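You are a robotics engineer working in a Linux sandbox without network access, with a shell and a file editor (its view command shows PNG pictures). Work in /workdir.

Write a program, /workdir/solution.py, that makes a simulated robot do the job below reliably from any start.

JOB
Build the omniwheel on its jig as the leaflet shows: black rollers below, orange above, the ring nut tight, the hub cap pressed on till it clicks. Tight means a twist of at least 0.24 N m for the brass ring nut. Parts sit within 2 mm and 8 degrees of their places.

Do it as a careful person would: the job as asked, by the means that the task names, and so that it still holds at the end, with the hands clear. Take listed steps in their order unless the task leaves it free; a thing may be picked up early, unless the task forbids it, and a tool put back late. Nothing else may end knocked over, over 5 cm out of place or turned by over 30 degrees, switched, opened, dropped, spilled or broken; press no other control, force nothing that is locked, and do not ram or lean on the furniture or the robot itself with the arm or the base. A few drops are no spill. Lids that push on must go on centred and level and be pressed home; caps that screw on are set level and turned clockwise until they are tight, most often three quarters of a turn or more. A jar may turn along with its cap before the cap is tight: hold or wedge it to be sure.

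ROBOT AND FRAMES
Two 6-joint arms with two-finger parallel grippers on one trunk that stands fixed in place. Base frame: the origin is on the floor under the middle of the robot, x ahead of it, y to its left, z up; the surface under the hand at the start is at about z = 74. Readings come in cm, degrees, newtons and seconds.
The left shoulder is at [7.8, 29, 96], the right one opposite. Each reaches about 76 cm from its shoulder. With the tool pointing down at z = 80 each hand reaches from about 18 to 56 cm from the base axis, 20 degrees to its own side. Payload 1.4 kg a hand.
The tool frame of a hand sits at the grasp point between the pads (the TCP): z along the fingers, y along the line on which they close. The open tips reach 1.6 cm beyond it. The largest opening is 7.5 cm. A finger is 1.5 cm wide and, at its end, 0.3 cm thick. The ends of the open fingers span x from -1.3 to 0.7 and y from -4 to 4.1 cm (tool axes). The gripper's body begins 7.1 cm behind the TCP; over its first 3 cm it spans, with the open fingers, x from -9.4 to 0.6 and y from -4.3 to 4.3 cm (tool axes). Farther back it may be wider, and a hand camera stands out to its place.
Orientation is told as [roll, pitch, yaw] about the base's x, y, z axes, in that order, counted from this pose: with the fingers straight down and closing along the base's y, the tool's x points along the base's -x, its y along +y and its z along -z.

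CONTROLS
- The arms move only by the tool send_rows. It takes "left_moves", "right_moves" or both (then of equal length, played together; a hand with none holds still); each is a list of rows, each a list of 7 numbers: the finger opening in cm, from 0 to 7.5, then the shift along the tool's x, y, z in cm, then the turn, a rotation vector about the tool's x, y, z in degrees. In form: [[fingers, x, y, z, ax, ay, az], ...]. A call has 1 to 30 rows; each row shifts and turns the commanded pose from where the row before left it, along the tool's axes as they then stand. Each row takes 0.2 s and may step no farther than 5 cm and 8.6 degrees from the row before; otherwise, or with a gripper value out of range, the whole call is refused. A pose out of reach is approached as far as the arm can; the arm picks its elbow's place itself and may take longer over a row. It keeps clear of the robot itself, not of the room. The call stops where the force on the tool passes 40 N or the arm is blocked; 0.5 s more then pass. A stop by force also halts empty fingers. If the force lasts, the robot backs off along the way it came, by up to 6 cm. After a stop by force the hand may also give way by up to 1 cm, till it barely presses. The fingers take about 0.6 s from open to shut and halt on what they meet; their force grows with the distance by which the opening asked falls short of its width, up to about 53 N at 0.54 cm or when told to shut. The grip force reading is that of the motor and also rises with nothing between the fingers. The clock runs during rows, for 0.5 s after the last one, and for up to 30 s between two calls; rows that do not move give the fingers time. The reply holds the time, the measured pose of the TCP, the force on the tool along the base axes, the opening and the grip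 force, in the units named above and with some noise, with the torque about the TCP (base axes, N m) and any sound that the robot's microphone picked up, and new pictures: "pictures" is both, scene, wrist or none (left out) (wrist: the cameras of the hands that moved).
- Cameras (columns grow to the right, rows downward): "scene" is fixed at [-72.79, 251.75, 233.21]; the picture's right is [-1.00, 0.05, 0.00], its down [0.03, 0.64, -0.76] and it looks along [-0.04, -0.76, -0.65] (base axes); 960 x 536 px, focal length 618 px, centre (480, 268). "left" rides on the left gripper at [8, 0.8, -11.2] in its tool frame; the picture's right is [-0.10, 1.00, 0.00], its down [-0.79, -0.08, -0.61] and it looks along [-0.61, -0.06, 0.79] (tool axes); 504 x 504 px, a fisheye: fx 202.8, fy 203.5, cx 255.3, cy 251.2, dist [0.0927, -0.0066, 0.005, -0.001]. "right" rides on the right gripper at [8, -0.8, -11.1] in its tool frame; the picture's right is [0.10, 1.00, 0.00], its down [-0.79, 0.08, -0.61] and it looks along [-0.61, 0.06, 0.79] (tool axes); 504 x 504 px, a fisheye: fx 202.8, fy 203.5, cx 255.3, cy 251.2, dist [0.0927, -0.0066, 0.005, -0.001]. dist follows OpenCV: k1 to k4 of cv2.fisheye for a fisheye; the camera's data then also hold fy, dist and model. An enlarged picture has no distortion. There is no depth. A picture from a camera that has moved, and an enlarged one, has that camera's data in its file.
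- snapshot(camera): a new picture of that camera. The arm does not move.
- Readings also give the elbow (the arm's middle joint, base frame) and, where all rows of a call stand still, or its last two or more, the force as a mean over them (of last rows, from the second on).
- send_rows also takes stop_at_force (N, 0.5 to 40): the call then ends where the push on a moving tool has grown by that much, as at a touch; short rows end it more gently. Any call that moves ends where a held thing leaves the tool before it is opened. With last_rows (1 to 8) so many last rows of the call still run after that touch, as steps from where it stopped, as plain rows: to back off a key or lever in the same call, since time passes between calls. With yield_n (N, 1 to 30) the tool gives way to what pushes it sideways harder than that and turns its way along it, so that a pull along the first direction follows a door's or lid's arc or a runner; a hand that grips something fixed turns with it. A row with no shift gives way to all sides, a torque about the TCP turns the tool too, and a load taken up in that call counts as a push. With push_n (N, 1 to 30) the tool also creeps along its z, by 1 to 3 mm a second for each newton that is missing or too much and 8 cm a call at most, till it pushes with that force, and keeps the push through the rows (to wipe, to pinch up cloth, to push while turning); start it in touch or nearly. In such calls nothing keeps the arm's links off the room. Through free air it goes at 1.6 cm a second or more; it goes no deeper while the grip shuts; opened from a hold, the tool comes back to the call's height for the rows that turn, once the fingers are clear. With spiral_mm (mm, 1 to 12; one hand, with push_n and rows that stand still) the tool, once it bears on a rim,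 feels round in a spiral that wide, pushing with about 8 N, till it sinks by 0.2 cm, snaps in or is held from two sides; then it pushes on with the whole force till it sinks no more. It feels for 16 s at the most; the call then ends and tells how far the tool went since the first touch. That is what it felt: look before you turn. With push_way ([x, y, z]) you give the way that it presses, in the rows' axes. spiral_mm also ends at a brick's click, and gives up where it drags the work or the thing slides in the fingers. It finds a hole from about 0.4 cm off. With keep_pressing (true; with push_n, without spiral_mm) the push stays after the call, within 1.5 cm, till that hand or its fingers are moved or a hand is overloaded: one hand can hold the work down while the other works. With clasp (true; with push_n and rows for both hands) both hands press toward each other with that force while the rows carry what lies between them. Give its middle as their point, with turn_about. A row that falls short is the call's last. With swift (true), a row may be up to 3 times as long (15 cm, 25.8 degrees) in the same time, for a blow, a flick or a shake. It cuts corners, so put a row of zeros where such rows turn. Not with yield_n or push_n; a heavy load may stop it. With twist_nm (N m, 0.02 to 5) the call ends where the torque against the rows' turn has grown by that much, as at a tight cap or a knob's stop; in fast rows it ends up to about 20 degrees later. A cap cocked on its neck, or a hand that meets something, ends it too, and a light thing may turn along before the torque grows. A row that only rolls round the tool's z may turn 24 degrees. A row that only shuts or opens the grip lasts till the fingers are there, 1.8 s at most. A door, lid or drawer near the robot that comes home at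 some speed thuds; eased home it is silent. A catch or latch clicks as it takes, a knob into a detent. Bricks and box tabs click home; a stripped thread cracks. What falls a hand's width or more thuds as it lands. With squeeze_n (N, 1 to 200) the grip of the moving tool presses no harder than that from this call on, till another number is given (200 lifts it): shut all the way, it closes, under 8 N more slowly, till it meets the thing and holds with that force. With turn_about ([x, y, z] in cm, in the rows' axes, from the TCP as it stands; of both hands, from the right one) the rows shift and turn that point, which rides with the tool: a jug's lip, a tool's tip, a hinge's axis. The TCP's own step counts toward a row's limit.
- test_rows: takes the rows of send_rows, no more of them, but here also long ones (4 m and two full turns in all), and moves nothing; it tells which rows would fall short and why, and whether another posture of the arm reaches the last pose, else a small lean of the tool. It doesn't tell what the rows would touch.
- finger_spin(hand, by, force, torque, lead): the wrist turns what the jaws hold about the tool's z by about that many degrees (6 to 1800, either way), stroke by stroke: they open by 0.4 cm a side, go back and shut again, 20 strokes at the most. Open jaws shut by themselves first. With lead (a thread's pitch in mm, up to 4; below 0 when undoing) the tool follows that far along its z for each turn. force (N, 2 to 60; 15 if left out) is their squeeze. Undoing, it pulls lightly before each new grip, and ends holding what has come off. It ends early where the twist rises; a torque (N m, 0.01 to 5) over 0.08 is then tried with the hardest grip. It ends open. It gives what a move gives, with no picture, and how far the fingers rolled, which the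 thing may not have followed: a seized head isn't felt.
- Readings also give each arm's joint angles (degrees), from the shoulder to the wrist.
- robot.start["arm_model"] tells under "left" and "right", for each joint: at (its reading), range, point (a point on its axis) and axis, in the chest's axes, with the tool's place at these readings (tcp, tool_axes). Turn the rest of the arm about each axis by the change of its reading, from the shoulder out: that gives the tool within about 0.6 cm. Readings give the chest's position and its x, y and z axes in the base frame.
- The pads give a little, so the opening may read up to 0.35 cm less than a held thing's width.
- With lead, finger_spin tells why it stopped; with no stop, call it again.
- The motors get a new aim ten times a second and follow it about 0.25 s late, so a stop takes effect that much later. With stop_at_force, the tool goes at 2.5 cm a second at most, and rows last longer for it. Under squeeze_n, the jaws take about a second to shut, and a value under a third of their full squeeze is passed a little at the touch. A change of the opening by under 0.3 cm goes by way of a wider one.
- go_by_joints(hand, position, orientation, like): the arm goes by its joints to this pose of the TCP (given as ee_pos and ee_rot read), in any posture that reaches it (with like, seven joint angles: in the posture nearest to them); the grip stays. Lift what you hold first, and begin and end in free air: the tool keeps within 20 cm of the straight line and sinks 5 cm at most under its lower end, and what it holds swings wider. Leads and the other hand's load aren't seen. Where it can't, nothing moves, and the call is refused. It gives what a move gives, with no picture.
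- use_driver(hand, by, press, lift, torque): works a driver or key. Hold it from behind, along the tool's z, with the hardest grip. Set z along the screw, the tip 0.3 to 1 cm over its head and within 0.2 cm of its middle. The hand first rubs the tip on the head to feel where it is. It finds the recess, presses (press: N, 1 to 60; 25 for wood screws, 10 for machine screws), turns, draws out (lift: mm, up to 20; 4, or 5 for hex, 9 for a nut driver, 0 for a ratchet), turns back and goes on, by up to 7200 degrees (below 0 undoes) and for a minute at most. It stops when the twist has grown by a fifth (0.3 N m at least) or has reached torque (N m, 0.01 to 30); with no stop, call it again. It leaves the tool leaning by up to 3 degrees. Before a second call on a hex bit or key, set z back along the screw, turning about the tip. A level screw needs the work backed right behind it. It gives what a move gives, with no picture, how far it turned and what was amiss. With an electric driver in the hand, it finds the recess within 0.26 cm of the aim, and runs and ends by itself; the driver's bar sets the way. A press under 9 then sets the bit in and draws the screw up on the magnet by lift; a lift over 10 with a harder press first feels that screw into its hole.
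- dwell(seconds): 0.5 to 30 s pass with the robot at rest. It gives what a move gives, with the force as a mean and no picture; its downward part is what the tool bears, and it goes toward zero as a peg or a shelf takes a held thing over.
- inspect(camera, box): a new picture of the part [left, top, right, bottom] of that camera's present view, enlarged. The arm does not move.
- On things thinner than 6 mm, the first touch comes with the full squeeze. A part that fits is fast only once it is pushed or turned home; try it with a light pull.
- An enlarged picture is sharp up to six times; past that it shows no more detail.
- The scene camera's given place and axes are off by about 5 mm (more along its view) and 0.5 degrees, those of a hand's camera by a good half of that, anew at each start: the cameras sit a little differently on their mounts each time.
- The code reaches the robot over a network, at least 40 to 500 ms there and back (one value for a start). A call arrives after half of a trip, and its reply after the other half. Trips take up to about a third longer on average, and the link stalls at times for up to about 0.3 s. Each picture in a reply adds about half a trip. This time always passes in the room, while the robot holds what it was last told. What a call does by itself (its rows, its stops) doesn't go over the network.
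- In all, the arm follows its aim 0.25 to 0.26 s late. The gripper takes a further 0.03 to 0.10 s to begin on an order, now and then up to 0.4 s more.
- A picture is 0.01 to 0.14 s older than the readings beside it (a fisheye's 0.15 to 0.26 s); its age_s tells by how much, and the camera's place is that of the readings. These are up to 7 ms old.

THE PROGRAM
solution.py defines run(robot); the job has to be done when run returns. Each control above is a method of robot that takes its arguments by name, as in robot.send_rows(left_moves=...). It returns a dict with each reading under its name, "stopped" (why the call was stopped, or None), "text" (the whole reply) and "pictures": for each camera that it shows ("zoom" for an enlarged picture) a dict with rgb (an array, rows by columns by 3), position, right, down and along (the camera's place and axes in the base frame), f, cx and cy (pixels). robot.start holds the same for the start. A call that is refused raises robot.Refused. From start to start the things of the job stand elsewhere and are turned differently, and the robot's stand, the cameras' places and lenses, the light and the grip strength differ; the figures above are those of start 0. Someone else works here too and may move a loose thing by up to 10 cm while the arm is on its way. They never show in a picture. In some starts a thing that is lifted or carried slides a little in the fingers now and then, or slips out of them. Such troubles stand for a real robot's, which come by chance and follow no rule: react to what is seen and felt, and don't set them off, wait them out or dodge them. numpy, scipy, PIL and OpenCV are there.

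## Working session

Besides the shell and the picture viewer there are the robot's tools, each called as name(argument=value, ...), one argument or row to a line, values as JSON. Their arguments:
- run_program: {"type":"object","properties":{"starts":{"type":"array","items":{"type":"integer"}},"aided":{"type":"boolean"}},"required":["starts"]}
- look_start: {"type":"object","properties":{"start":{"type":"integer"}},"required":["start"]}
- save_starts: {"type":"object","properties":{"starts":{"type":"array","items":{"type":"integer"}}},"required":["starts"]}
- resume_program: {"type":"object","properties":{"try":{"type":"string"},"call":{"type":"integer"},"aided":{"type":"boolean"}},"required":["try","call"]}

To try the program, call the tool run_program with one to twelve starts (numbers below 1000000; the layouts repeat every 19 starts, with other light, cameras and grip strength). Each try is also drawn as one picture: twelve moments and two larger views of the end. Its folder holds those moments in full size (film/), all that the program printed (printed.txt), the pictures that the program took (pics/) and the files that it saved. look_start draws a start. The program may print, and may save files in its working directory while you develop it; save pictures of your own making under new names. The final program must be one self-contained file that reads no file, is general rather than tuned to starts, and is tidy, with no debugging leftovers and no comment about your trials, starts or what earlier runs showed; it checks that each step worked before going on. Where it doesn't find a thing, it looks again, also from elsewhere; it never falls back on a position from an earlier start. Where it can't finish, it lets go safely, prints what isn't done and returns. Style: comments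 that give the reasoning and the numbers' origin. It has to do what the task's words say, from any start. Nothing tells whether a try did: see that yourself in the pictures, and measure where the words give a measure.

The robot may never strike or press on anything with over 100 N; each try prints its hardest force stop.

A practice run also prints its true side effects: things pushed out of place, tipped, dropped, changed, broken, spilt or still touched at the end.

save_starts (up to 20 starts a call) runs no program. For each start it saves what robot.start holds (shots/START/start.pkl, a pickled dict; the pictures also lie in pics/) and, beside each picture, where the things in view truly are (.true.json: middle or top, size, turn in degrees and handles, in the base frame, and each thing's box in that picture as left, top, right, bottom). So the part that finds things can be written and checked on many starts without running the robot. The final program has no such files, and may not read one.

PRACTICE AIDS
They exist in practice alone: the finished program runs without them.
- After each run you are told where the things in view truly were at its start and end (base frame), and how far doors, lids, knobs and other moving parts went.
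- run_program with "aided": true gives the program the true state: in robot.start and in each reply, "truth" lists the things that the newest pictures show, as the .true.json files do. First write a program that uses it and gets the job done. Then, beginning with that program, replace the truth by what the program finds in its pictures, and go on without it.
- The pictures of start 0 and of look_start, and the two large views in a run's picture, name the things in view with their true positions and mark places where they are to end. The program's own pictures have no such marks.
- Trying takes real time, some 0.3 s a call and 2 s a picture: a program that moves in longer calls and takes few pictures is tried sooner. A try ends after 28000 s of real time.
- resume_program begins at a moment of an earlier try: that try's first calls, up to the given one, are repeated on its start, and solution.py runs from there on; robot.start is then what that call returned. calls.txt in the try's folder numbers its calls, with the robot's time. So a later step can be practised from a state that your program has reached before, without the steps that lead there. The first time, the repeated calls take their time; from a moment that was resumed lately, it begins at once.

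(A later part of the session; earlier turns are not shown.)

```bash
cd /workdir && cat src/g_cell.py src/h_plan.py
```

```text
# ---------------------------------------------------------------- the work cell: getting about and finding things

def tool_turn(heading, pitch, lean=0.0, spin=0.0):
    """The tool pointing down, then tipped forward by pitch along the heading and sideways by lean."""
    return rz(heading) @ ry(-pitch) @ rx(lean) @ rz(spin) @ DOWN


def heading_to(arm, point):
    return np.degrees(np.arctan2(point[1] - arm.base[1], point[0] - arm.base[0]))


def with_camera_at(arm, eye, turn):
    return shift(*eye) @ turn @ shift(*-arm.mount[:3, 3])


def looking_at(arm, point, distance, pitch, lean=0.0):
    """A tool pose whose camera has the point at this distance, in the part of its view clear of the fingers."""
    turn = tool_turn(heading_to(arm, point), pitch, lean)
    return with_camera_at(arm, point - distance * (turn @ ry(-10))[:3, 2], turn)


def raised(pose, height):
    return shift(z=height) @ pose


def placed(poses, points):
    """The points as each of the poses carries them."""
    return points @ np.swapaxes(poses[..., :3, :3], -1, -2) + poses[..., None, :3, 3]


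def grid_cells(points):
    cells = np.round((points[..., :2] - GRID[0, 0, :2]) / GRID_STEP).astype(int)
    return tuple(np.moveaxis(np.clip(cells, 0, np.array(GRID.shape[:2]) - 1), -1, 0))


# Camera x, y, z, pitch and heading for the left hand; the right one mirrors them.
SURVEY = [(34, 14, 104, 22, -25), (27, 12, 102, 5, -35), (30, 34, 104, 8, 10), (46, 36, 98, 36, 8), (44, 16, 98, 38, -18)]
HEADROOM = 1.2
GOOD_SUPPORT = 0.42     # right fits have 0.6 to 0.8, wrong ones 0.3 at most
# Standard deviations of a pose, along and about x, y, z.
UNTRAINED_ARM = np.array([2, 2, 2, 5, 5, 10])
TRAINED_ARM = np.array([0.15, 0.15, 0.12, 0.4, 0.4, 0.4])
ON_THE_TABLE = np.array([1, 1, 0.12, 0.5, 0.5, 10])
ON_SOMETHING = np.array([1, 1, 0.8, 10, 10, 10])


class Thing:
    def __init__(self, kind, fit):
        self.kind, self.pose, self.covariance = kind, fit.pose, fit.covariance
        self.seat = None        # the number of its seat, once it is fitted
        self.setbacks, self.failed_grips, self.laid_ready = 0, [], False

    @property
    def body(self):
        return self.kind.shape, self.pose

    @property
    def middle(self):
        return apply(self.pose, self.kind.shape.middle)


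class Cell:
    """The two arms and what is known of the table. One arm works at a time; the other waits at its side."""

    def __init__(self, robot):
        self.arms = [Arm(robot, "left"), Arm(robot, "right")]
        self.working = None
        self.things = []
        self.held, self.in_hand = None, None
        self.clutter = np.full(GRID.shape[:2], 10.0)    # heights of everything that has no model

    def every(self, kind):
        return [thing for thing in self.things if thing.kind is kind]

    def bodies(self, *left_out):
        return [thing.body for thing in self.things if thing is not self.held and thing not in left_out]

    def nearer_arm(self, point):
        return min(self.arms, key=lambda arm: norm(point - arm.base) - 4 * (arm is self.working))

    # ---- getting about

    def roof(self, *left_out):
        """The height over the table above which the hand is free, with 1.5 cm to spare at the sides."""
        heights = self.clutter.copy()
        for shape, pose in self.bodies(*left_out):
            points = apply(pose, shape.edges[:, :3])
            np.maximum.at(heights, grid_cells(points), points[:, 2] - TABLE_Z)
        return cv2.dilate(heights, cv2.getStructuringElement(cv2.MORPH_ELLIPSE, (7, 7)))

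    def lift_needed(self, arm, tools):
        skin = [finger_skin(arm.gap), finger_skin(max(arm.opening, arm.gap)), PALM_SKIN]
        if self.held:
            skin.append(apply(self.in_hand, self.held.kind.shape.edges[::5, :3]))
        points = placed(np.asarray(tools), np.vstack(skin))
        return np.maximum((self.roof()[grid_cells(points)] + TABLE_Z + HEADROOM - points[..., 2]).max(-1), 0)

    def _route(self, arm, goal, descent=0.0):
        """Straight up till the hand is free, across by the joints, and straight down."""
        start = arm.pose
        rise, fall = np.maximum(self.lift_needed(arm, [start, goal]), [0, descent])
        first, last = arm.joints_for(raised(start, rise)), arm.joints_for(raised(goal, fall))
        way = [arm.true_frames(joints)[-1] for joints in np.linspace(first, last, int(np.abs(last - first).max() / 2) + 2)]
        lifts = np.pad(self.lift_needed(arm, way), 1)
        lifts = np.minimum(np.maximum.accumulate(lifts)[2:], np.maximum.accumulate(lifts[::-1])[:1:-1])
        legs = [[arm.joints_for(raised(tool, lift)) for tool, lift in zip(way, lifts)] + [last]]
        if rise > 0:
            legs.insert(0, arm.line(start, raised(start, rise)))
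        if fall > 0:
            legs.append(arm.line(raised(goal, fall), goal))
        return legs

    def park(self, arm):
        arm.follow(*self._route(arm, shift(22, 42 * arm.side, 98) @ tool_turn(35 * arm.side, 10)))

    def travel(self, arm, goal, descent=0.0):
        if arm is not self.working:
            self.park(self.arms[arm is self.arms[0]])
            self.working = arm
        arm.follow(*self._route(arm, goal, descent), stride=2.2 if self.held else 4)

    # ---- looking

    def viewpoint(self, arm, point, distance, lean=0.0):
        """A pose within reach and clear of everything, from which the point is seen near and from well above."""
        choices = [(distance + more, pitch) for more in range(0, 25, 3) for pitch in range(-30, 66, 5)]
        tools = np.array([looking_at(arm, point, *choice, lean) for choice in choices])
        cramped = np.maximum(5 - arm.room(arm.joints_for(tools)).min(1), 0)
        costs = [far + 0.3 * abs(pitch - 15) for far, pitch in choices] + 20 * (cramped + self.lift_needed(arm, tools))
        tool = tools[np.argmin(costs)]
        return raised(tool, self.lift_needed(arm, tool))

    def look(self, arm, point, radius, within, lean=None):
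        """An enlarged picture of this ball. The hand moves only if it has to, or if a lean is asked for."""
        if lean is not None or not arm.sees(point, radius, within):
            self.travel(arm, self.viewpoint(arm, point, min(0.8 * within, 28), lean or 0))
        return arm.zoom((point, radius))

    def measure(self, arm, view, kind, look, place, others):
        """The fit of a thing of this kind and look within about 2 cm of the place, or None."""
        fit = best_fit(view, kind.shape, shift(*place) @ look.poses, ON_SOMETHING, 2.2, others)
        # One picture tells little of the distance; it is exact once the thing is known to lie on the table.
        level = rz(yaw_of(fit.pose @ inv(look.poses[0]))) @ look.poses[0]
        middle = apply(level, kind.shape.middle)
        there = view.on_plane(view.pixels(apply(fit.pose, kind.shape.middle)), TABLE_Z + middle[2])
        level = shift(*(there - middle)) @ level
        if clearance(apply(level, kind.shape.edges[:, :3]), others).min() > -0.1:
            on_table = fit_pose(view, kind.shape, level, ON_THE_TABLE, others)
            if on_table.support > 0.8 * fit.support:
                fit = on_table
        coloured = colour_masks(view, arm.mat)[kind.colour][own_pixels(view, kind.shape, fit.pose, others)]
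        return fit if fit.support > GOOD_SUPPORT and coloured.size > 20 and coloured.mean() > 0.45 else None

    def refine(self, arm, view, thing):
        """Brings the thing's pose up to date from a new picture. False if it is no longer there."""
        kind, others = thing.kind, self.bodies(thing)
        fit = fit_pose(view, kind.shape, thing.pose, thing.covariance + np.diag(TRAINED_ARM ** 2), others, 0.3)
        if fit.support < GOOD_SUPPORT + 0.1:
            for look in kind.looks:
                fresh = self.measure(arm, view, kind, look, thing.pose[:3, 3] - look.poses[0, :3, 3], others)
                if fresh and fresh.support > fit.support + 0.03:
                    fit = fresh
        if fit.support > GOOD_SUPPORT:
            thing.pose, thing.covariance = fit.pose, fit.covariance
        return fit.support > GOOD_SUPPORT

    # ---- the jig as the arms' common landmark

    def find_jig(self, arm, glance):
        """The first sight of the jig. Its pose, set level on the table, defines the frame in which both arms work."""
        look = FIXED_JIG.looks[0]
        for place in likely_places([glance], FIXED_JIG.colour, look)[:3]:
            view = arm.zoom((place + [0, 0, 1], 10))
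            eye = view.pose[:3, 3]
            poses = np.concatenate([shift(*(eye + (place - eye) * stretch)) @ look.poses for stretch in (1, 0.93, 1.07)])
            fit = best_of(fit_pose(view, JIG, start, UNTRAINED_ARM, reach=0.45) for start in slide_search(view, JIG, poses, 3))
            if fit.support > GOOD_SUPPORT:
                if not self.things:
                    level = shift(*fit.pose[:2, 3], TABLE_Z) @ rz(wrapped(yaw_of(fit.pose), 180))
                    self.things.append(Thing(FIXED_JIG, Fit(level, np.zeros((6, 6)))))
                known = self.things[0].pose
                arm.learn(fit.pose @ rz(180 * (fit.pose[:3, 0] @ known[:3, 0] < 0)), known)
                return

    def sight_jig(self, arm):
        jig = self.things[0]
        if arm.sees(jig.middle, 5, 55, clear=0.6):
            view = arm.zoom((jig.middle, 9))
            fit = best_fit(view, JIG, jig.pose[None], 0.3 * UNTRAINED_ARM, 1.5, self.bodies(jig))
            if fit.support > GOOD_SUPPORT:
                arm.learn(fit.pose, jig.pose)

    # ---- finding the parts

    def glance_round(self, arm):
        taken = []
        for x, y, z, pitch, heading in SURVEY:
            self.travel(arm, with_camera_at(arm, (x, arm.side * y, z), tool_turn(arm.side * heading, pitch)))
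            glance = arm.glance()
            taken.append((glance, arm.joints, arm.play))
            if arm.sightings:
                self.sight_jig(arm)
            else:
                self.find_jig(arm, glance)
        if not arm.sightings:
            raise Unfinished("the %s hand's camera can't find the jig" % arm.name)
        if len(arm.sightings) <= len(SURVEY):
            for lean in (-25, 25):
                self.travel(arm, self.viewpoint(arm, self.things[0].middle, 22, lean))
                self.sight_jig(arm)
        for glance, joints, play in taken:
            glance.view.move(arm.true_frames(joints, play)[-1] @ arm.mount @ inv(glance.view.pose))
        return [glance for glance, _, _ in taken]

    def identify(self, glances, kinds, spare=4):
        """Takes a closer look at the likeliest places for the things that are still missing."""
        leads = {kind: [(look, place) for look in kind.looks
                        for place in likely_places(glances, kind.colour, look)[:kind.count + spare]]
                 for kind in kinds if len(self.every(kind)) < kind.count}
        while any(leads.values()):
            batch = []
            for kind in leads:
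                known = self.every(kind)
                fresh = [(look, place) for look, place in leads[kind] if all(norm((place - thing.middle)[:2]) > 1.4 for thing in known)]
                missing = kind.count - len(known)
                batch += [(kind, *lead) for lead in fresh[:missing]]
                leads[kind] = fresh[missing:] if missing else []
            side = self.working.side
            for kind, look, place in sorted(batch, key=lambda lead: lead[2][1] * side < 0):
                arm = self.arms[int(place[1] < 0)]
                view = self.look(arm, place + apply(look.poses[0], kind.shape.middle), kind.shape.radius + 2, 42)
                fit = self.measure(arm, view, kind, look, place, self.bodies())
                if fit and all(norm(fit.pose[:3, 3] - thing.pose[:3, 3]) > 1.4 for thing in self.every(kind)):
                    self.things.append(Thing(kind, fit))

    def carve_clutter(self, glances):
        """A place is free where any picture shows the mat, or a known thing, through it."""
        free = np.zeros((len(LEVELS), *GRID.shape[:2]), bool)
        for glance in glances:
            known = (glance.masks["green"] | outlines_of(glance.view, self.bodies())) & glance.sight
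            free |= [from_above(glance.view, [known], level)[0] > 0.9 for level in LEVELS]
        free[:, GRID_X < 24] = True     # the mat ends there, in front of the robot
        self.clutter = np.r_[0, LEVELS[1:], 15][np.cumprod(~free, axis=0).sum(0)]

    def survey(self):
        glances = []
        for arm in sorted(self.arms, key=lambda arm: arm is not self.working):
            for x in (21, 27, 33) if arm.mount is arm.told_mount else ():
                arm.opening = 7.5
                self.travel(arm, shift(x, 22 * arm.side, 88) @ tool_turn(0, -22))
                if arm.find_mount():
                    break
            glances += self.glance_round(arm)
        self.identify(glances, SEARCH_ORDER)
        self.carve_clutter(glances)

    def search_near(self, kind, point):
        """Looks for a thing that was last seen at this point."""
        arm, glances = self.nearer_arm(point), []
        for lean in (-20, 20):
            self.travel(arm, self.viewpoint(arm, point, 30, lean))
            glances.append(arm.glance())
        self.identify(glances, [kind], spare=1)


# ---------------------------------------------------------------- choosing the arm, the grip and the place

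HOVER = 2.6             # height from which the hand takes its last look before it grips
LET_GO = 0.6            # the fingers open by this much to let go in a narrow place
WIDEST = 7.5
DROP_COST = 8           # for each cm that a part is left to fall


# tool: its pose. drop: how far over that pose the fingers must let go. seat: the number of the chosen seat.
Pick = namedtuple("Pick", "arm grip tool opening")
Place = namedtuple("Place", "tool drop seat")
# Where a part may go: its poses there and their costs, the height from which it is lowered, and the range of drops.
Target = namedtuple("Target", "seats costs approach drops")


def posture_costs(arm, tools, approach):
    """Infinite out of reach. Postures near a joint's end, or with the wrist far round, are less exact."""
    joints = arm.joints_for(tools)
    room = np.minimum(arm.room(joints), arm.room(arm.joints_for(raised(tools, approach)))).min(-1)
    costs = (np.maximum(14 - room, 0) / 7) ** 2 + ((joints[..., 4] - 90) / 30) ** 2 + (joints[..., 5] / 75) ** 2
    return np.where(room > 0.5, costs, np.inf)


def crowding(gap, least, ample):
    return np.inf if gap < least else 4 * (max(ample - gap, 0) / (ample - least)) ** 2


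def room_round(points, bodies):
    return min(clearance(points, bodies).min(), points[..., 2].min() - TABLE_Z + 0.2)


def palm_cost(cell, tool, bodies):
    points = apply(tool, np.r_[PALM_SKIN, finger_skin(4)[::3]])
    overlap = (cell.clutter[grid_cells(points)] + TABLE_Z - points[:, 2]).max()
    return crowding(room_round(points[:len(PALM_SKIN)], bodies), 0.4, 1.4) + 5 * max(overlap, 0)


def pick_cost(cell, thing, grip, tool):
    """What it costs to bring the open fingers down round the thing, and their opening for that."""
    others = cell.bodies(thing)
    cost = palm_cost(cell, tool, cell.bodies()) + crowding(room_round(apply(tool, finger_skin(grip.width)), others), 0.04, 0.2)
    choices = [(np.inf, None)]
    for margin, penalty in ((1.5, 0), (1.0, 0.7), (0.6, 2)) if cost < np.inf else ():
        opening = min(grip.width + margin, WIDEST)
        points = apply(tool, finger_skin(opening)) + np.outer([0, 0.7, 1.5], [0, 0, 1])[:, None]
        own = crowding(clearance(points, [thing.body]).min(), 0.03, 0.3)
        choices.append((cost + penalty + own + crowding(room_round(points, others), 0.04, 0.5), opening))
    return min(choices, key=lambda choice: choice[0])


def place_cost(cell, thing, grip, tool, drops, budget):
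    """What it costs to let go at this tool pose, and how far above it the fingers have to stay to clear the work."""
    others = cell.bodies(thing)
    points = apply(tool, np.r_[finger_skin(grip.width), finger_skin(grip.width + LET_GO)])
    drop = max(TABLE_Z - points[:, 2].min(), drops[0])
    while drop <= min(drops[1], budget / DROP_COST):
        gaps = clearance(points + [0, 0, drop], others)
        if gaps.min() > 0.08:
            return DROP_COST * drop + palm_cost(cell, raised(tool, drop), others), drop
        points, drop = points[gaps < 0.25], drop + 0.1 - gaps.min()
    return np.inf, None


def cheapest(rough_costs, further_cost, limit):
    """Goes through the candidates by their rough cost, and works out the rest only while they may still win."""
    best = (limit, None, None)
    for index in np.argsort(rough_costs):
        budget = best[0] - rough_costs[index]
        if budget <= 0:
            break
        cost, detail = further_cost(index, budget)
        if cost < budget:
            best = (rough_costs[index] + cost, index, detail)
    return best


def best_place(cell, arm, thing, grip, target, limit):
    tools = np.asarray(target.seats)[:, None] @ thing.kind.turns @ grip.tool
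    rough = (posture_costs(arm, tools, target.approach) + np.reshape(target.costs, (-1, 1))).ravel()
    tools = tools.reshape(-1, 4, 4)
    cost, index, drop = cheapest(rough, lambda index, budget: place_cost(cell, thing, grip, tools[index], target.drops, budget), limit)
    return cost, None if index is None else Place(tools[index], drop, index // len(thing.kind.turns))


def make_plan(cell, thing, target, limit):
    """The cheapest pick and place, under the limit, that bring the thing to the target in one grip; or None."""
    best = None
    for arm in sorted(cell.arms, key=lambda arm: norm(thing.middle - arm.base)):
        for number, grip in enumerate(thing.kind.grips):
            tools = thing.pose @ thing.kind.turns @ grip.tool
            rough = posture_costs(arm, tools, HOVER) + grip.cost + 2 * thing.failed_grips.count(number) + (arm is not cell.working)
            picking, index, opening = cheapest(rough, lambda index, _: pick_cost(cell, thing, grip, tools[index]), limit)
            if index is not None:
                placing, place = best_place(cell, arm, thing, grip, target, limit - picking)
                if place:
                    best, limit = (Pick(arm, grip, tools[index], opening), place), picking + placing
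    return best


def in_the_way(cell, thing, target):
    """The loose part that keeps the hand from this thing, if there is one."""
    loose = [other for other in cell.things if other.kind.grips and other.seat is None and other is not thing]
    bare = copy(cell)
    bare.things = [other for other in cell.things if other not in loose]
    plan = make_plan(bare, thing, target, 2 * ONLY_TO_FETCH)
    if plan and loose:
        points = apply(plan[0].tool, np.r_[PALM_SKIN, finger_skin(plan[0].opening)])
        nearest = min(loose, key=lambda other: clearance(points, [other.body]).min())
        if clearance(points, [nearest.body]).min() < 0.5:
            return nearest
    return None


def reach_over(cell, thing):
    """The arm and the tool's pose that lay the shut fingers on top of the thing, and how far beyond its middle they get.
    With the hand on its side the camera is clear of the table, so the fingers can lie almost flat."""
    tips = FINGER_SOLID.skin(np.arange(-2, TIP + 0.01, 0.2), 0.2)
    tips = np.r_[tips, tips * [1, -1, 1]]
    for beyond in (2.0, 1.5, 1.1, 0.8, 0.5, 0.2):
        choices = []
        for arm, pitch, spin in product(cell.arms, range(45, 76, 3), (-90, 90)):
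            heading = heading_to(arm, thing.middle)
            tool = shift(*thing.middle) @ rz(heading) @ shift(beyond) @ tool_turn(0, pitch, spin=spin) @ shift(z=-TIP)
            heights = np.arange(3, 0, -0.05)
            clear = clearance(apply(tool, tips) + np.outer(heights, [0, 0, 1])[:, None], [thing.body]).min(1) > 0
            tool = raised(tool, heights[np.argmin(clear)])
            cost = posture_costs(arm, tool[None], 1.5)[0] + palm_cost(cell, tool, cell.bodies())
            cost += crowding(room_round(apply(tool, finger_skin(0)), cell.bodies(thing)), 0.2, 0.8)
            choices.append((np.inf if clear.all() else cost, arm, tool))
        cost, arm, tool = min(choices, key=lambda choice: choice[0])
        if cost < 15:
            return arm, tool, beyond
    return None
```

```bash
cd /workdir && cat src/b_shapes.py src/c_zhand.py src/d_vision.py src/e_colours.py
```

```text
# ---------------------------------------------------------------- solid models

EDGE_STEP = 0.1     # spacing of the points on a model's edges


class Section:
    """A flat figure (loops round its pieces and its holes) with a table of distances."""
    CELL, BORDER = 0.02, 1.5

    def __init__(self, loops):
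        self.low = np.vstack(loops).min(0) - self.BORDER
        size = ((np.vstack(loops).max(0) + self.BORDER - self.low) / self.CELL).astype(int) + 1
        mask = np.zeros(size[::-1], np.uint8)
        cv2.fillPoly(mask, [np.int32((loop - self.low) / self.CELL * 16) for loop in loops], 1, shift=4)
        self.table = self.CELL * (cv2.distanceTransform(1 - mask, cv2.DIST_L2, 5)
                                  - cv2.distanceTransform(mask, cv2.DIST_L2, 5) + 0.5)

    def distance(self, u, v):
        rows, columns = self.table.shape
        column = np.clip((u - self.low[0]) / self.CELL + 0.5, 0, columns - 1).astype(int)
        row = np.clip((v - self.low[1]) / self.CELL + 0.5, 0, rows - 1).astype(int)
        return self.table[row, column]


def along_path(corners):
    """Evenly spaced points on a chain of straight lines: rows of place and direction."""
    legs = np.diff(corners, axis=0)
    ends = np.r_[0, np.cumsum(norm(legs))]
    count = max(1, round(ends[-1] / EDGE_STEP))
    way = (np.arange(count) + 0.5) * ends[-1] / count
    leg = np.searchsorted(ends, way) - 1
    directions = unit(legs)[leg]
    return np.c_[corners[leg] + directions * (way - ends[leg])[:, None], directions]


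def around_loop(loop, z):
    return along_path(np.c_[np.r_[loop, loop[:1]], np.full(len(loop) + 1, z)])


def polar(radius, degrees):
    angles = np.radians(degrees)
    return radius * np.c_[np.cos(angles), np.sin(angles)]


def circle(radius):
    return polar(radius, np.arange(0, 360, 5))


def hexagon(across_flats):
    """Two of its flats face along x."""
    return polar(across_flats / np.sqrt(3), np.arange(30, 360, 60))


def rectangle(x0, x1, y0, y1):
    return np.array([[x0, y0], [x1, y0], [x1, y1], [x0, y1]], float)


class Prism:
    """A flat figure drawn out along z."""

    def __init__(self, loops, bottom, top, frame=np.eye(4)):
        self.section, self.bottom, self.top, self.frame = Section(loops), bottom, top, frame
        edges = [around_loop(loop, z) for loop in loops for z in (bottom, top)]
        for loop in loops:
            sides = unit(loop - np.roll(loop, 1, 0))
            sharp = (sides * np.roll(sides, -1, 0)).sum(1) < 0.8
            edges += [along_path(np.array([[x, y, bottom], [x, y, top]])) for x, y in loop[sharp]]
        self.edges = np.vstack(edges)

    def distance(self, points):
        x, y, z = np.moveaxis(points, -1, 0)
        return np.maximum(self.section.distance(x, y), np.maximum(self.bottom - z, z - self.top))

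    def outline(self, eye):
        return np.zeros((0, 6))


class Turned:
    """A body of revolution about z, from its outer profile of (radius, z) and its bore's radius."""

    def __init__(self, profile, bore=0.0, frame=np.eye(4)):
        profile = np.array(profile, float)
        self.frame = frame
        (first, bottom), (last, top) = profile[0], profile[-1]
        inner = bore or -1.0
        self.section = Section([np.r_[profile, [[inner, top], [inner, bottom]]]])
        rings = [(first, bottom), (last, top)] + ([(bore, bottom), (bore, top)] if bore else [])
        self.edges = np.vstack([around_loop(circle(radius), z) for radius, z in rings])
        self.flank = along_path(profile)

    def distance(self, points):
        x, y, z = np.moveaxis(points, -1, 0)
        return self.section.distance(np.hypot(x, y), z)

    def outline(self, eye):
        """Where the lines of sight from the eye graze the flank."""
        r, z, dr, dz = self.flank.T
        cosine = (r + dr / dz * (eye[2] - z)) / max(np.hypot(eye[0], eye[1]), 1e-6)
        grazed = np.abs(cosine) < 0.9
        sides = []
        for sign in (-1, 1):
            angle = np.arctan2(eye[1], eye[0]) + sign * np.arccos(np.clip(cosine, -1, 1))
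            c, s = np.cos(angle), np.sin(angle)
            points = np.c_[r * c, r * s, z]
            directions = unit(np.cross(np.c_[dz * c, dz * s, -dr], eye - points))
            sides.append(np.c_[points, directions][grazed])
        return np.vstack(sides)


class Lofted:
    """A body whose cross-sections are rectangles, from rows of (z, x0, x1, y0, y1) with rising z."""

    def __init__(self, sections, frame=np.eye(4)):
        self.sections, self.frame = np.array(sections, float), frame
        rings = np.array([np.c_[rectangle(*row[1:]), np.full(4, row[0])] for row in self.sections])
        self.edges = np.vstack([along_path(rings[:, corner]) for corner in range(4)]
                               + [around_loop(rings[-1, :, :2], rings[-1, 0, 2])])

    def bounds(self, z):
        return [np.interp(z, self.sections[:, 0], column) for column in self.sections.T[1:]]

    def distance(self, points):
        x, y, z = np.moveaxis(points, -1, 0)
        x0, x1, y0, y1 = self.bounds(z)
        return np.max([x0 - x, x - x1, y0 - y, y - y1, self.sections[0, 0] - z, z - self.sections[-1, 0]], axis=0)

    def outline(self, eye):
        return np.zeros((0, 6))

    def skin(self, heights, spacings):
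        """Points round the cross-sections at these heights."""
        points = []
        for z, spacing in np.broadcast(heights, spacings):
            corners = np.c_[rectangle(*self.bounds(z)), np.full(4, z)]
            for a, b in zip(corners, np.roll(corners, 1, 0)):
                points.extend(np.linspace(a, b, int(np.ceil(norm(b - a) / spacing)), endpoint=False))
        return np.array(points)


def moved_edges(pose, edges):
    return np.c_[apply(pose, edges[:, :3]), edges[:, 3:] @ pose[:3, :3].T]


class Shape:
    """A union of solids. Of the unseen ones only the outline of a round flank is looked for."""

    def __init__(self, *solids, unseen=()):
        self.solids = (*solids, *unseen)
        edges = np.vstack([moved_edges(solid.frame, solid.edges) for solid in solids])
        self.middle = (edges[:, :3].min(0) + edges[:, :3].max(0)) / 2
        self.radius = norm(edges[:, :3] - self.middle).max()
        # Where two solids merely join, half or all of a small ring round the edge is inside.
        first = unit(np.cross(edges[:, 3:], [0.36, 0.48, 0.8]))
        second = np.cross(edges[:, 3:], first)
        ring = np.stack([edges[:, :3] + a * first + b * second for a, b in polar(0.12, np.arange(0, 360, 10))])
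        buried = (self.distance(ring) < 0).mean(0)
        self.edges = edges[(np.abs(buried - 0.5) > 0.08) & (buried < 0.85)]

    def distance(self, points):
        """Signed distance from the surface; exact enough up to Section.BORDER."""
        return np.min([solid.distance(apply(inv(solid.frame), points)) for solid in self.solids], axis=0)

    def edges_from(self, eye):
        outlines = [moved_edges(solid.frame, solid.outline(apply(inv(solid.frame), eye))) for solid in self.solids]
        return np.vstack([self.edges] + outlines)


class Group:
    """Bodies that are fitted to a picture as one shape."""

    def __init__(self, bodies):
        self.bodies = bodies
        middles = np.array([apply(pose, shape.middle) for shape, pose in bodies])
        self.middle = middles.mean(0)
        self.radius = max(norm(middles - self.middle) + [shape.radius for shape, _ in bodies])

    def distance(self, points):
        return clearance(points, self.bodies)

    def edges_from(self, eye):
        return np.vstack([moved_edges(pose, shape.edges_from(apply(inv(pose), eye))) for shape, pose in self.bodies])


def clearance(points, bodies):
    """Each point's distance from the nearest of the bodies, which are pairs of shape and pose."""
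    gaps = np.full(points.shape[:-1], Section.BORDER)
    for shape, pose in bodies:
        offset = points - apply(pose, shape.middle)
        near = np.einsum("...i,...i", offset, offset) < (shape.radius + Section.BORDER) ** 2
        if near.any():
            gaps[near] = np.minimum(gaps[near], shape.distance(apply(inv(pose), points[near])))
    return gaps


# ---------------------------------------------------------------- the hand, in its tool frame

DOWN = np.diag([-1.0, 1.0, -1.0, 1.0])      # the tool with roll, pitch and yaw at zero
TIP = 1.6
# A finger with its pad at y = 0, fitted to the hand cameras' pictures: a wedge whose back slopes by 41 degrees.
FINGER_SOLID = Lofted([(-5.4, -6.52, 0.6, 0.32, 2.505), (-0.98, -2.85, 0.6, 0.069, 0.717), (TIP, -0.62, 0.6, 0, 0.277)])
FINGER_ROOT = Lofted([(-8.0, -9.4, 0.7, 0.3, 2.9), (-6.2, -9.4, 0.7, 0.3, 2.9), (-5.4, -6.5, 0.6, 0.3, 2.5)])
FINGER = Shape(FINGER_SOLID, unseen=[FINGER_ROOT])
PALM = Shape(Lofted([(-11, -9.4, 0.9, -4.5, 4.5), (-6.9, -9.4, 0.9, -4.5, 4.5)]),      # the gripper's body
             Lofted([(-27, -7.8, -1.0, -3.4, 3.4), (-11, -7.8, -1.0, -3.4, 3.4)]))     # the wrist
CAMERA_BOX = Shape(Lofted([(-15, -1, 10.2, -2.6, 2.6), (-12, 5.5, 10.5, -2.6, 2.6), (-9.8, 8, 9.7, -2.6, 2.6)]))
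FINGER_SKIN = np.r_[FINGER_SOLID.skin([TIP, 1.3, 0.9, 0.5, 0, -0.5, -1, -1.8, -2.7, -3.6, -4.5],
                                      [0.25, 0.3, 0.4, 0.5, 0.5, 0.6, 0.7, 0.9, 1, 1, 1]),
                    FINGER_ROOT.skin([-5.4, -6.2, -8], 1.2)]
PALM_SKIN = np.r_[PALM.solids[0].skin([-6.9, -9, -11], 1.5), PALM.solids[1].skin(np.arange(-27, -11, 2.6), 2.3),
                  [(x, y, -6.9) for x in np.arange(-8, 0.5, 1.2) for y in (-1.2, 0, 1.2)],
                  CAMERA_BOX.solids[0].skin([-15, -13.5, -12, -11, -9.8], 1.8)]
MIRROR = np.diag([1.0, -1.0, 1.0, 1.0])
OPEN_FINGERS = Shape(*[Lofted(FINGER_SOLID.sections, side @ shift(y=7.5 / 2)) for side in (np.eye(4), MIRROR)])


def hand_bodies(tool, gap):
    """The parts of a hand that can stand in its own camera's view."""
    return [(FINGER, tool @ shift(y=gap / 2)), (FINGER, tool @ MIRROR @ shift(y=gap / 2)), (PALM, tool)]


def finger_skin(gap):
    one = FINGER_SKIN + [0, gap / 2, 0]
    return np.r_[one, one * [1, -1, 1]]


# ---------------------------------------------------------------- pictures

class Camera:
    """A picture's lens at a pose (x right, y down, z ahead). hand: the bodies of the hand that carries it."""

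    def __init__(self, picture, pose, hand=()):
        self.pose, self.hand = pose, list(hand)
        self.focal = np.array([picture["f"], picture.get("fy", picture["f"])])
        self.centre = np.array([picture["cx"], picture["cy"]]) - 0.5
        self.fisheye = picture.get("dist")
        self.size = np.array(picture["rgb"].shape[1::-1])

    def _bent(self, angle):
        return angle * np.polyval(np.r_[self.fisheye[::-1], 1], angle ** 2)

    def pixels(self, points):
        local = apply(inv(self.pose), points)
        if self.fisheye is None:
            return self.centre + self.focal * local[..., :2] / np.maximum(local[..., 2:], 1e-3)
        angle = np.arctan2(norm(local[..., :2]), local[..., 2])
        return self.centre + self.focal * unit(local[..., :2]) * self._bent(np.minimum(angle, 1.6))[..., None]

    def rays(self, pixels):
        flat = (np.asarray(pixels, float) - self.centre) / self.focal
        if self.fisheye is not None:
            angles = np.linspace(0, 1.5, 300)
            flat = unit(flat) * np.tan(np.interp(norm(flat), self._bent(angles), angles))[..., None]
        return unit(np.concatenate([flat, np.ones_like(flat[..., :1])], -1)) @ self.pose[:3, :3].T

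    def on_plane(self, pixels, z):
        rays, eye = self.rays(pixels), self.pose[:3, 3]
        return eye + rays * (z - eye[2]) / np.minimum(rays[..., 2:], -1e-3)

    def shows(self, pixels, border=3):
        return ((pixels > border) & (pixels < self.size - 1 - border)).all(-1)

    def facing(self, centre, offsets):
        """Points at these offsets from the centre, in the plane that faces the camera."""
        sight = unit(centre - self.pose[:3, 3])
        across = unit(np.cross(sight, self.pose[:3, 1]))
        return centre + offsets @ [across, np.cross(sight, across)]

    def scale_at(self, point):
        """Pixels per cm."""
        return self.focal[0] / norm(point - self.pose[:3, 3])


class View(Camera):
    """A picture with its camera."""

    def __init__(self, picture, pose, hand=()):
        super().__init__(picture, pose, hand)
        self.rgb = picture["rgb"]
        self.smooth = cv2.GaussianBlur(self.rgb.astype(np.float32), (0, 0), 0.9)
        # Slopes are scaled by the brightness round about, so that edges in the shade count too.
        gain = 1 / np.sqrt(cv2.GaussianBlur(self.smooth.mean(2), (0, 0), 6) + 10)[..., None]
        self.slope_x = cv2.Sobel(self.smooth, cv2.CV_32F, 1, 0) / 8 * gain
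        self.slope_y = cv2.Sobel(self.smooth, cv2.CV_32F, 0, 1) / 8 * gain

    def move(self, motion):
        self.pose = motion @ self.pose
        self.hand = [(shape, motion @ pose) for shape, pose in self.hand]

    def edge_strength(self, pixels, normals):
        """Colour change along the normals, less part of that across them. pixels: n x m x 2."""
        grid = pixels.astype(np.float32)
        dx, dy = (cv2.remap(slope, grid, None, cv2.INTER_LINEAR) for slope in (self.slope_x, self.slope_y))
        nx, ny = normals[:, None, :1], normals[:, None, 1:]
        return norm(dx * nx + dy * ny), norm(dx * ny - dy * nx)


FAINT_EDGE = 0.22   # slope at which an edge counts by half; the cameras' grain gives about 0.08
SIGHT_STEPS = np.cumsum(np.linspace(0.08, 0.45, 44))


def edge_weight(along, across):
    square = np.maximum(along ** 2 - 3 * across ** 2, 0)
    return square / (along ** 2 + FAINT_EDGE ** 2)


def visible_edges(view, shape, pose, others=(), most=700):
    """The shape's edges (in its own frame) that neither it nor the other bodies hide."""
    eye = view.pose[:3, 3]
    edges = shape.edges_from(apply(inv(pose), eye))
    edges = edges[view.shows(view.pixels(apply(pose, edges[:, :3])))]
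    if len(edges) > most:
        edges = edges[np.linspace(0, len(edges) - 1, most).astype(int)]
    points = apply(pose, edges[:, :3])
    sight = points[:, None] + unit(eye - points)[:, None] * SIGHT_STEPS[:, None]
    return edges[(clearance(sight, [(shape, pose), *view.hand, *others]) > -0.025).all(1)]


def projected(view, edges, pose):
    """Pixels of the edge points and the edges' normals in the picture."""
    edges = moved_edges(pose, edges)
    pixels = view.pixels(edges[:, :3])
    return pixels, unit(view.pixels(edges[:, :3] + 0.01 * edges[:, 3:]) - pixels)[:, ::-1] * [1, -1]


def edge_candidates(view, pixels, normals, reach):
    """For each point, offsets along its normal and a weight that is above zero at edges only."""
    offsets = np.arange(-np.ceil(reach) - 1, np.ceil(reach) + 2)
    along, across = view.edge_strength(pixels[:, None] + normals[:, None] * offsets[:, None], normals)
    before, here, after = along[:, :-2], along[:, 1:-1], along[:, 2:]
    peak = (here > before) & (here >= after)
    fraction = np.where(peak, (after - before) / np.maximum(2 * (2 * here - before - after), 1e-9), 0)
    return offsets[1:-1] + fraction, peak * edge_weight(here, across[:, 1:-1])


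class Fit:
    """A fitted pose. support: the share of the visible edges that the picture bears out."""

    def __init__(self, pose, covariance, support=0.0):
        self.pose, self.covariance, self.support = pose, covariance, support


def edge_evidence(view, edges, pose, window):
    """The picture's edges near each model point, and how that point moves across them with the pose."""
    pixels, normals = projected(view, edges, pose)
    slopes = np.stack([((view.pixels(apply(nudged(pose, step), edges[:, :3])) - pixels) * normals).sum(1)
                       for step in 0.01 * np.eye(6)], 1) / 0.01
    return (*edge_candidates(view, pixels, normals, 3 * window), slopes)


def fit_pose(views, shape, pose, spread, others=(), reach=0.2):
    """Draws the shape's edges onto those of one or more pictures, from a pose that is within reach cm of them.

    spread: how far off that pose may be, as six standard deviations in the outer axes or as their
    covariance. Each model point weighs all picture edges near it, in a window that narrows from round to round.
    """
    views = views if isinstance(views, list) else [views]
    expected, spread = pose, np.asarray(spread, float)
    covariance = spread if spread.ndim == 2 else np.diag(spread ** 2)
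    prior = np.linalg.inv(covariance)
    widest = max(2.0, reach * views[0].scale_at(apply(pose, shape.middle)))
    for round_, window in enumerate(np.r_[np.geomspace(widest, 1.0, 7), 1.0]):
        if round_ % 3 == 0:
            in_sight = [(view, visible_edges(view, shape, pose, others)) for view in views]
            in_sight = [(view, edges) for view, edges in in_sight if len(edges) >= 12]
            if not in_sight:
                return Fit(pose, covariance)
        offsets, strengths, slopes = map(np.vstack, zip(*[edge_evidence(view, edges, pose, window) for view, edges in in_sight]))
        step, so_far = np.zeros(6), difference(expected, pose)
        for _ in range(5):
            nearness = strengths * np.exp(-0.5 * ((offsets - (slopes @ step)[:, None]) / window) ** 2)
            # Neighbouring points err alike, so all of them together count as some thirty measurements.
            weights = nearness / (nearness.sum(1, keepdims=True) + 0.2) / window ** 2 * 30 / max(len(slopes), 100)
            information = slopes.T @ (slopes * weights.sum(1, keepdims=True))
            step = np.linalg.solve(information + prior, slopes.T @ (weights * offsets).sum(1) - prior @ so_far)
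        pose = nudged(pose, step)
    return Fit(pose, np.linalg.inv(information + prior), nearness.max(1).mean())


def best_of(fits):
    return max(fits, key=lambda fit: fit.support)


def slide_search(view, shape, poses, reach, others=(), keep=3):
    """Slides the edges of each pose over the picture by up to reach cm; gives the best poses."""
    middle = apply(poses[0], shape.middle)
    scale = view.scale_at(middle)
    cell = max(2, round(0.1 * scale))
    span = int(reach * scale / cell) + 1
    maps = []
    for nx, ny in polar(1, np.arange(0, 180, 22.5)).astype(np.float32):
        along = norm(view.slope_x * nx + view.slope_y * ny)
        weight = edge_weight(along / 2, norm(view.slope_x * ny - view.slope_y * nx) / 2)
        small = cv2.resize(weight, None, fx=1 / cell, fy=1 / cell, interpolation=cv2.INTER_AREA)
        # Taking off the wider surroundings keeps clutter from attracting the model.
        maps.append(np.pad(cv2.GaussianBlur(small, (0, 0), 0.8) - 0.7 * cv2.GaussianBlur(small, (0, 0), 4), span + 1))
    windows = np.lib.stride_tricks.sliding_window_view(np.array(maps), (2 * span + 1,) * 2, axis=(1, 2))
    found = []
    for pose in poses:
        edges = visible_edges(view, shape, pose, others, most=350)
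        if len(edges) < 12:
            continue
        pixels, normals = projected(view, edges, pose)
        layer = np.round(np.degrees(np.arctan2(normals[:, 1], normals[:, 0])) / 22.5).astype(int) % 8
        column, row = ((pixels + 0.5) / cell).astype(int).T + 1
        score = windows[layer, row, column].mean(0)
        down, right = np.array(np.unravel_index(score.argmax(), score.shape)) - span
        middle = apply(pose, shape.middle)
        there = view.on_plane(view.pixels(middle) + cell * np.array([right, down]), middle[2])
        found.append((score.max(), shift(*(there - middle)) @ pose))
    return [pose for _, pose in sorted(found, key=lambda entry: -entry[0])[:keep]] or poses[:1]


def best_fit(view, shape, poses, spread, reach, others=()):
    """The best supported fit that is within reach cm of one of the poses."""
    starts = slide_search(view, shape, poses, reach, others)
    return best_of(fit_pose(view, shape, start, spread, others, 0.25) for start in starts)


def own_pixels(view, shape, pose, others=()):
    """Rows and columns of a sample of the pixels that would show this body."""
    middle, eye = apply(pose, shape.middle), view.pose[:3, 3]
    plane = view.facing(middle, shape.radius * np.mgrid[-1:1:22j, -1:1:22j].reshape(2, -1).T)
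    sight = plane[:, None] + unit(plane - eye)[:, None] * np.arange(-shape.radius - 8, shape.radius, 0.25)[:, None]
    inside = clearance(sight, [(shape, pose)]) < -0.05
    hidden = np.cumsum(clearance(sight, [*view.hand, *others]) < 0, axis=1) > 0
    pixels = view.pixels(plane[(inside & ~hidden).any(1)])
    return tuple(np.round(pixels[view.shows(pixels)]).astype(int).T[::-1])


# ---------------------------------------------------------------- colours, and the table seen from above

TABLE_TINT = np.array([0.76, 1.0, 0.88])    # the green mat's colour, where the white disc is neutral
GRID_STEP = 0.5
GRID_X, GRID_Y = np.arange(10, 92, GRID_STEP), np.arange(-62, 62, GRID_STEP)
GRID = np.stack(np.meshgrid(GRID_X, GRID_Y, [TABLE_Z], indexing="ij"), -1)[:, :, 0]
WITHIN_REACH = (np.hypot(GRID[..., 0] - 6, np.abs(GRID[..., 1]) - 30) < 79) & (np.abs(GRID[..., 1]) < 59)
LEVELS = np.arange(0.9, 10, 1.0)            # heights over the table at which the pictures are laid together


def blurred(image, pixels):
    return cv2.GaussianBlur(image.astype(np.float32), (0, 0), pixels)


def mat_colour(view):
    """The mat's colour in a wide picture. It stands for the light and the camera's colour cast."""
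    pixels = view.pixels(GRID[24:130:2, 36:-36:2]).reshape(-1, 2)
    column, row = pixels[view.shows(pixels)].astype(int).T
    colours = view.smooth[row, column]
    return np.median(colours[(colours[:, 1] > 1.08 * colours[:, 0]) & (colours[:, 1] > 50)], axis=0)


def colour_masks(view, mat):
    """Where the picture has each of the parts' colours. The limits lie halfway between their measured values."""
    hue, saturation, value = cv2.split(cv2.cvtColor(np.float32(view.smooth / mat * TABLE_TINT), cv2.COLOR_RGB2HSV))
    hue = wrapped(hue - 150) + 150
    green = (np.abs(hue - 150) < 22) & (saturation > 0.15) & (value > 0.4)
    light = (cv2.blur(value * green, (71, 71)) + 0.01) / (cv2.blur(np.float32(green), (71, 71)) + 0.01)
    value = value / light
    plain = ~green & (saturation < 0.3)
    vivid = saturation > 0.42
    white = plain & (value > 1.15) & (saturation < 0.07)
    return {"green": green,
            "plain": plain,
            "black": plain & (value < 0.58),
            "dark": plain & (value < 0.85),
            "steel": plain & (value > 0.58),
            "grey": plain & (value > 0.58) & ~white,
            "white": white,
            "red": vivid & (hue < 10),
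            "orange": vivid & (hue >= 10) & (hue < 32),
            "brass": vivid & (hue >= 32) & (hue < 70),
            "blue": vivid & (np.abs(hue - 219) < 20)}


def outlines_of(camera, bodies):
    """A mask of the convex outlines of the bodies' solids."""
    mask = np.zeros(camera.size[::-1], np.uint8)
    for shape, pose in bodies:
        for solid in shape.solids:
            pixels = camera.pixels(apply(pose @ solid.frame, solid.edges[:, :3]))
            if camera.shows(pixels).any():
                cv2.fillConvexPoly(mask, cv2.convexHull(np.int32(pixels)), 1)
    return cv2.dilate(mask, np.ones((7, 7), np.uint8)) > 0


def open_sight(camera):
    """The part of a wide picture that is neither the hand itself nor the lens's rim."""
    mask = np.zeros(camera.size[::-1], np.uint8)
    cv2.circle(mask, tuple(int(v) for v in camera.size // 2), int(camera.size[0] * 0.478), 1, -1)
    return (mask > 0) & ~outlines_of(camera, camera.hand)


def from_above(view, masks, height):
    """The masks as they fall on the plane at this height over the table."""
    pixels = np.float32(view.pixels(GRID + [0, 0, height]))
    return [cv2.remap(np.float32(mask), pixels, None, cv2.INTER_LINEAR) for mask in masks]


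def ring_mean(image, inner, outer):
    """The mean over a ring round each place of a picture from above."""
    steps = np.arange(-int(outer / GRID_STEP), int(outer / GRID_STEP) + 1) * GRID_STEP
    radius = np.hypot(*np.meshgrid(steps, steps))
    ring = np.float32((radius >= inner) & (radius <= outer))
    return cv2.filter2D(image, -1, ring / ring.sum())


class Glance:
    """A wide picture, sorted into colours."""

    def __init__(self, view):
        self.view, self.mat, self.sight = view, mat_colour(view), open_sight(view)
        self.masks = colour_masks(view, self.mat)


def likely_places(glances, colour, look, least=0.15):
    """Where a thing of this colour and look may stand, the likeliest first.

    Laid together on a plane at the right height, the pictures agree on a patch of its colour.
    """
    scores = []
    for floor in look.floors:
        score = 1.0
        for height, inner, outer in look.spots:
            hits, seen = np.sum([from_above(glance.view, [glance.masks[colour] & glance.sight, glance.sight], floor + height)
                                 for glance in glances], axis=0)
            share = hits / (seen + 0.5)
            score = np.minimum(score, ring_mean(share, 0, inner) - ring_mean(share, outer, outer + 1))
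        scores.append(blurred(score, 0.7))
    score = np.max(scores, axis=0)
    size = 2 * round(0.75 * look.spots[0][2] / GRID_STEP) + 1
    top = (score == cv2.dilate(score, np.ones((size, size), np.uint8))) & (score > least) & WITHIN_REACH
    places = GRID[top] + np.outer(np.array(look.floors)[np.argmax(scores, axis=0)[top]], [0, 0, 1])
    return places[np.argsort(-score[top])]
```

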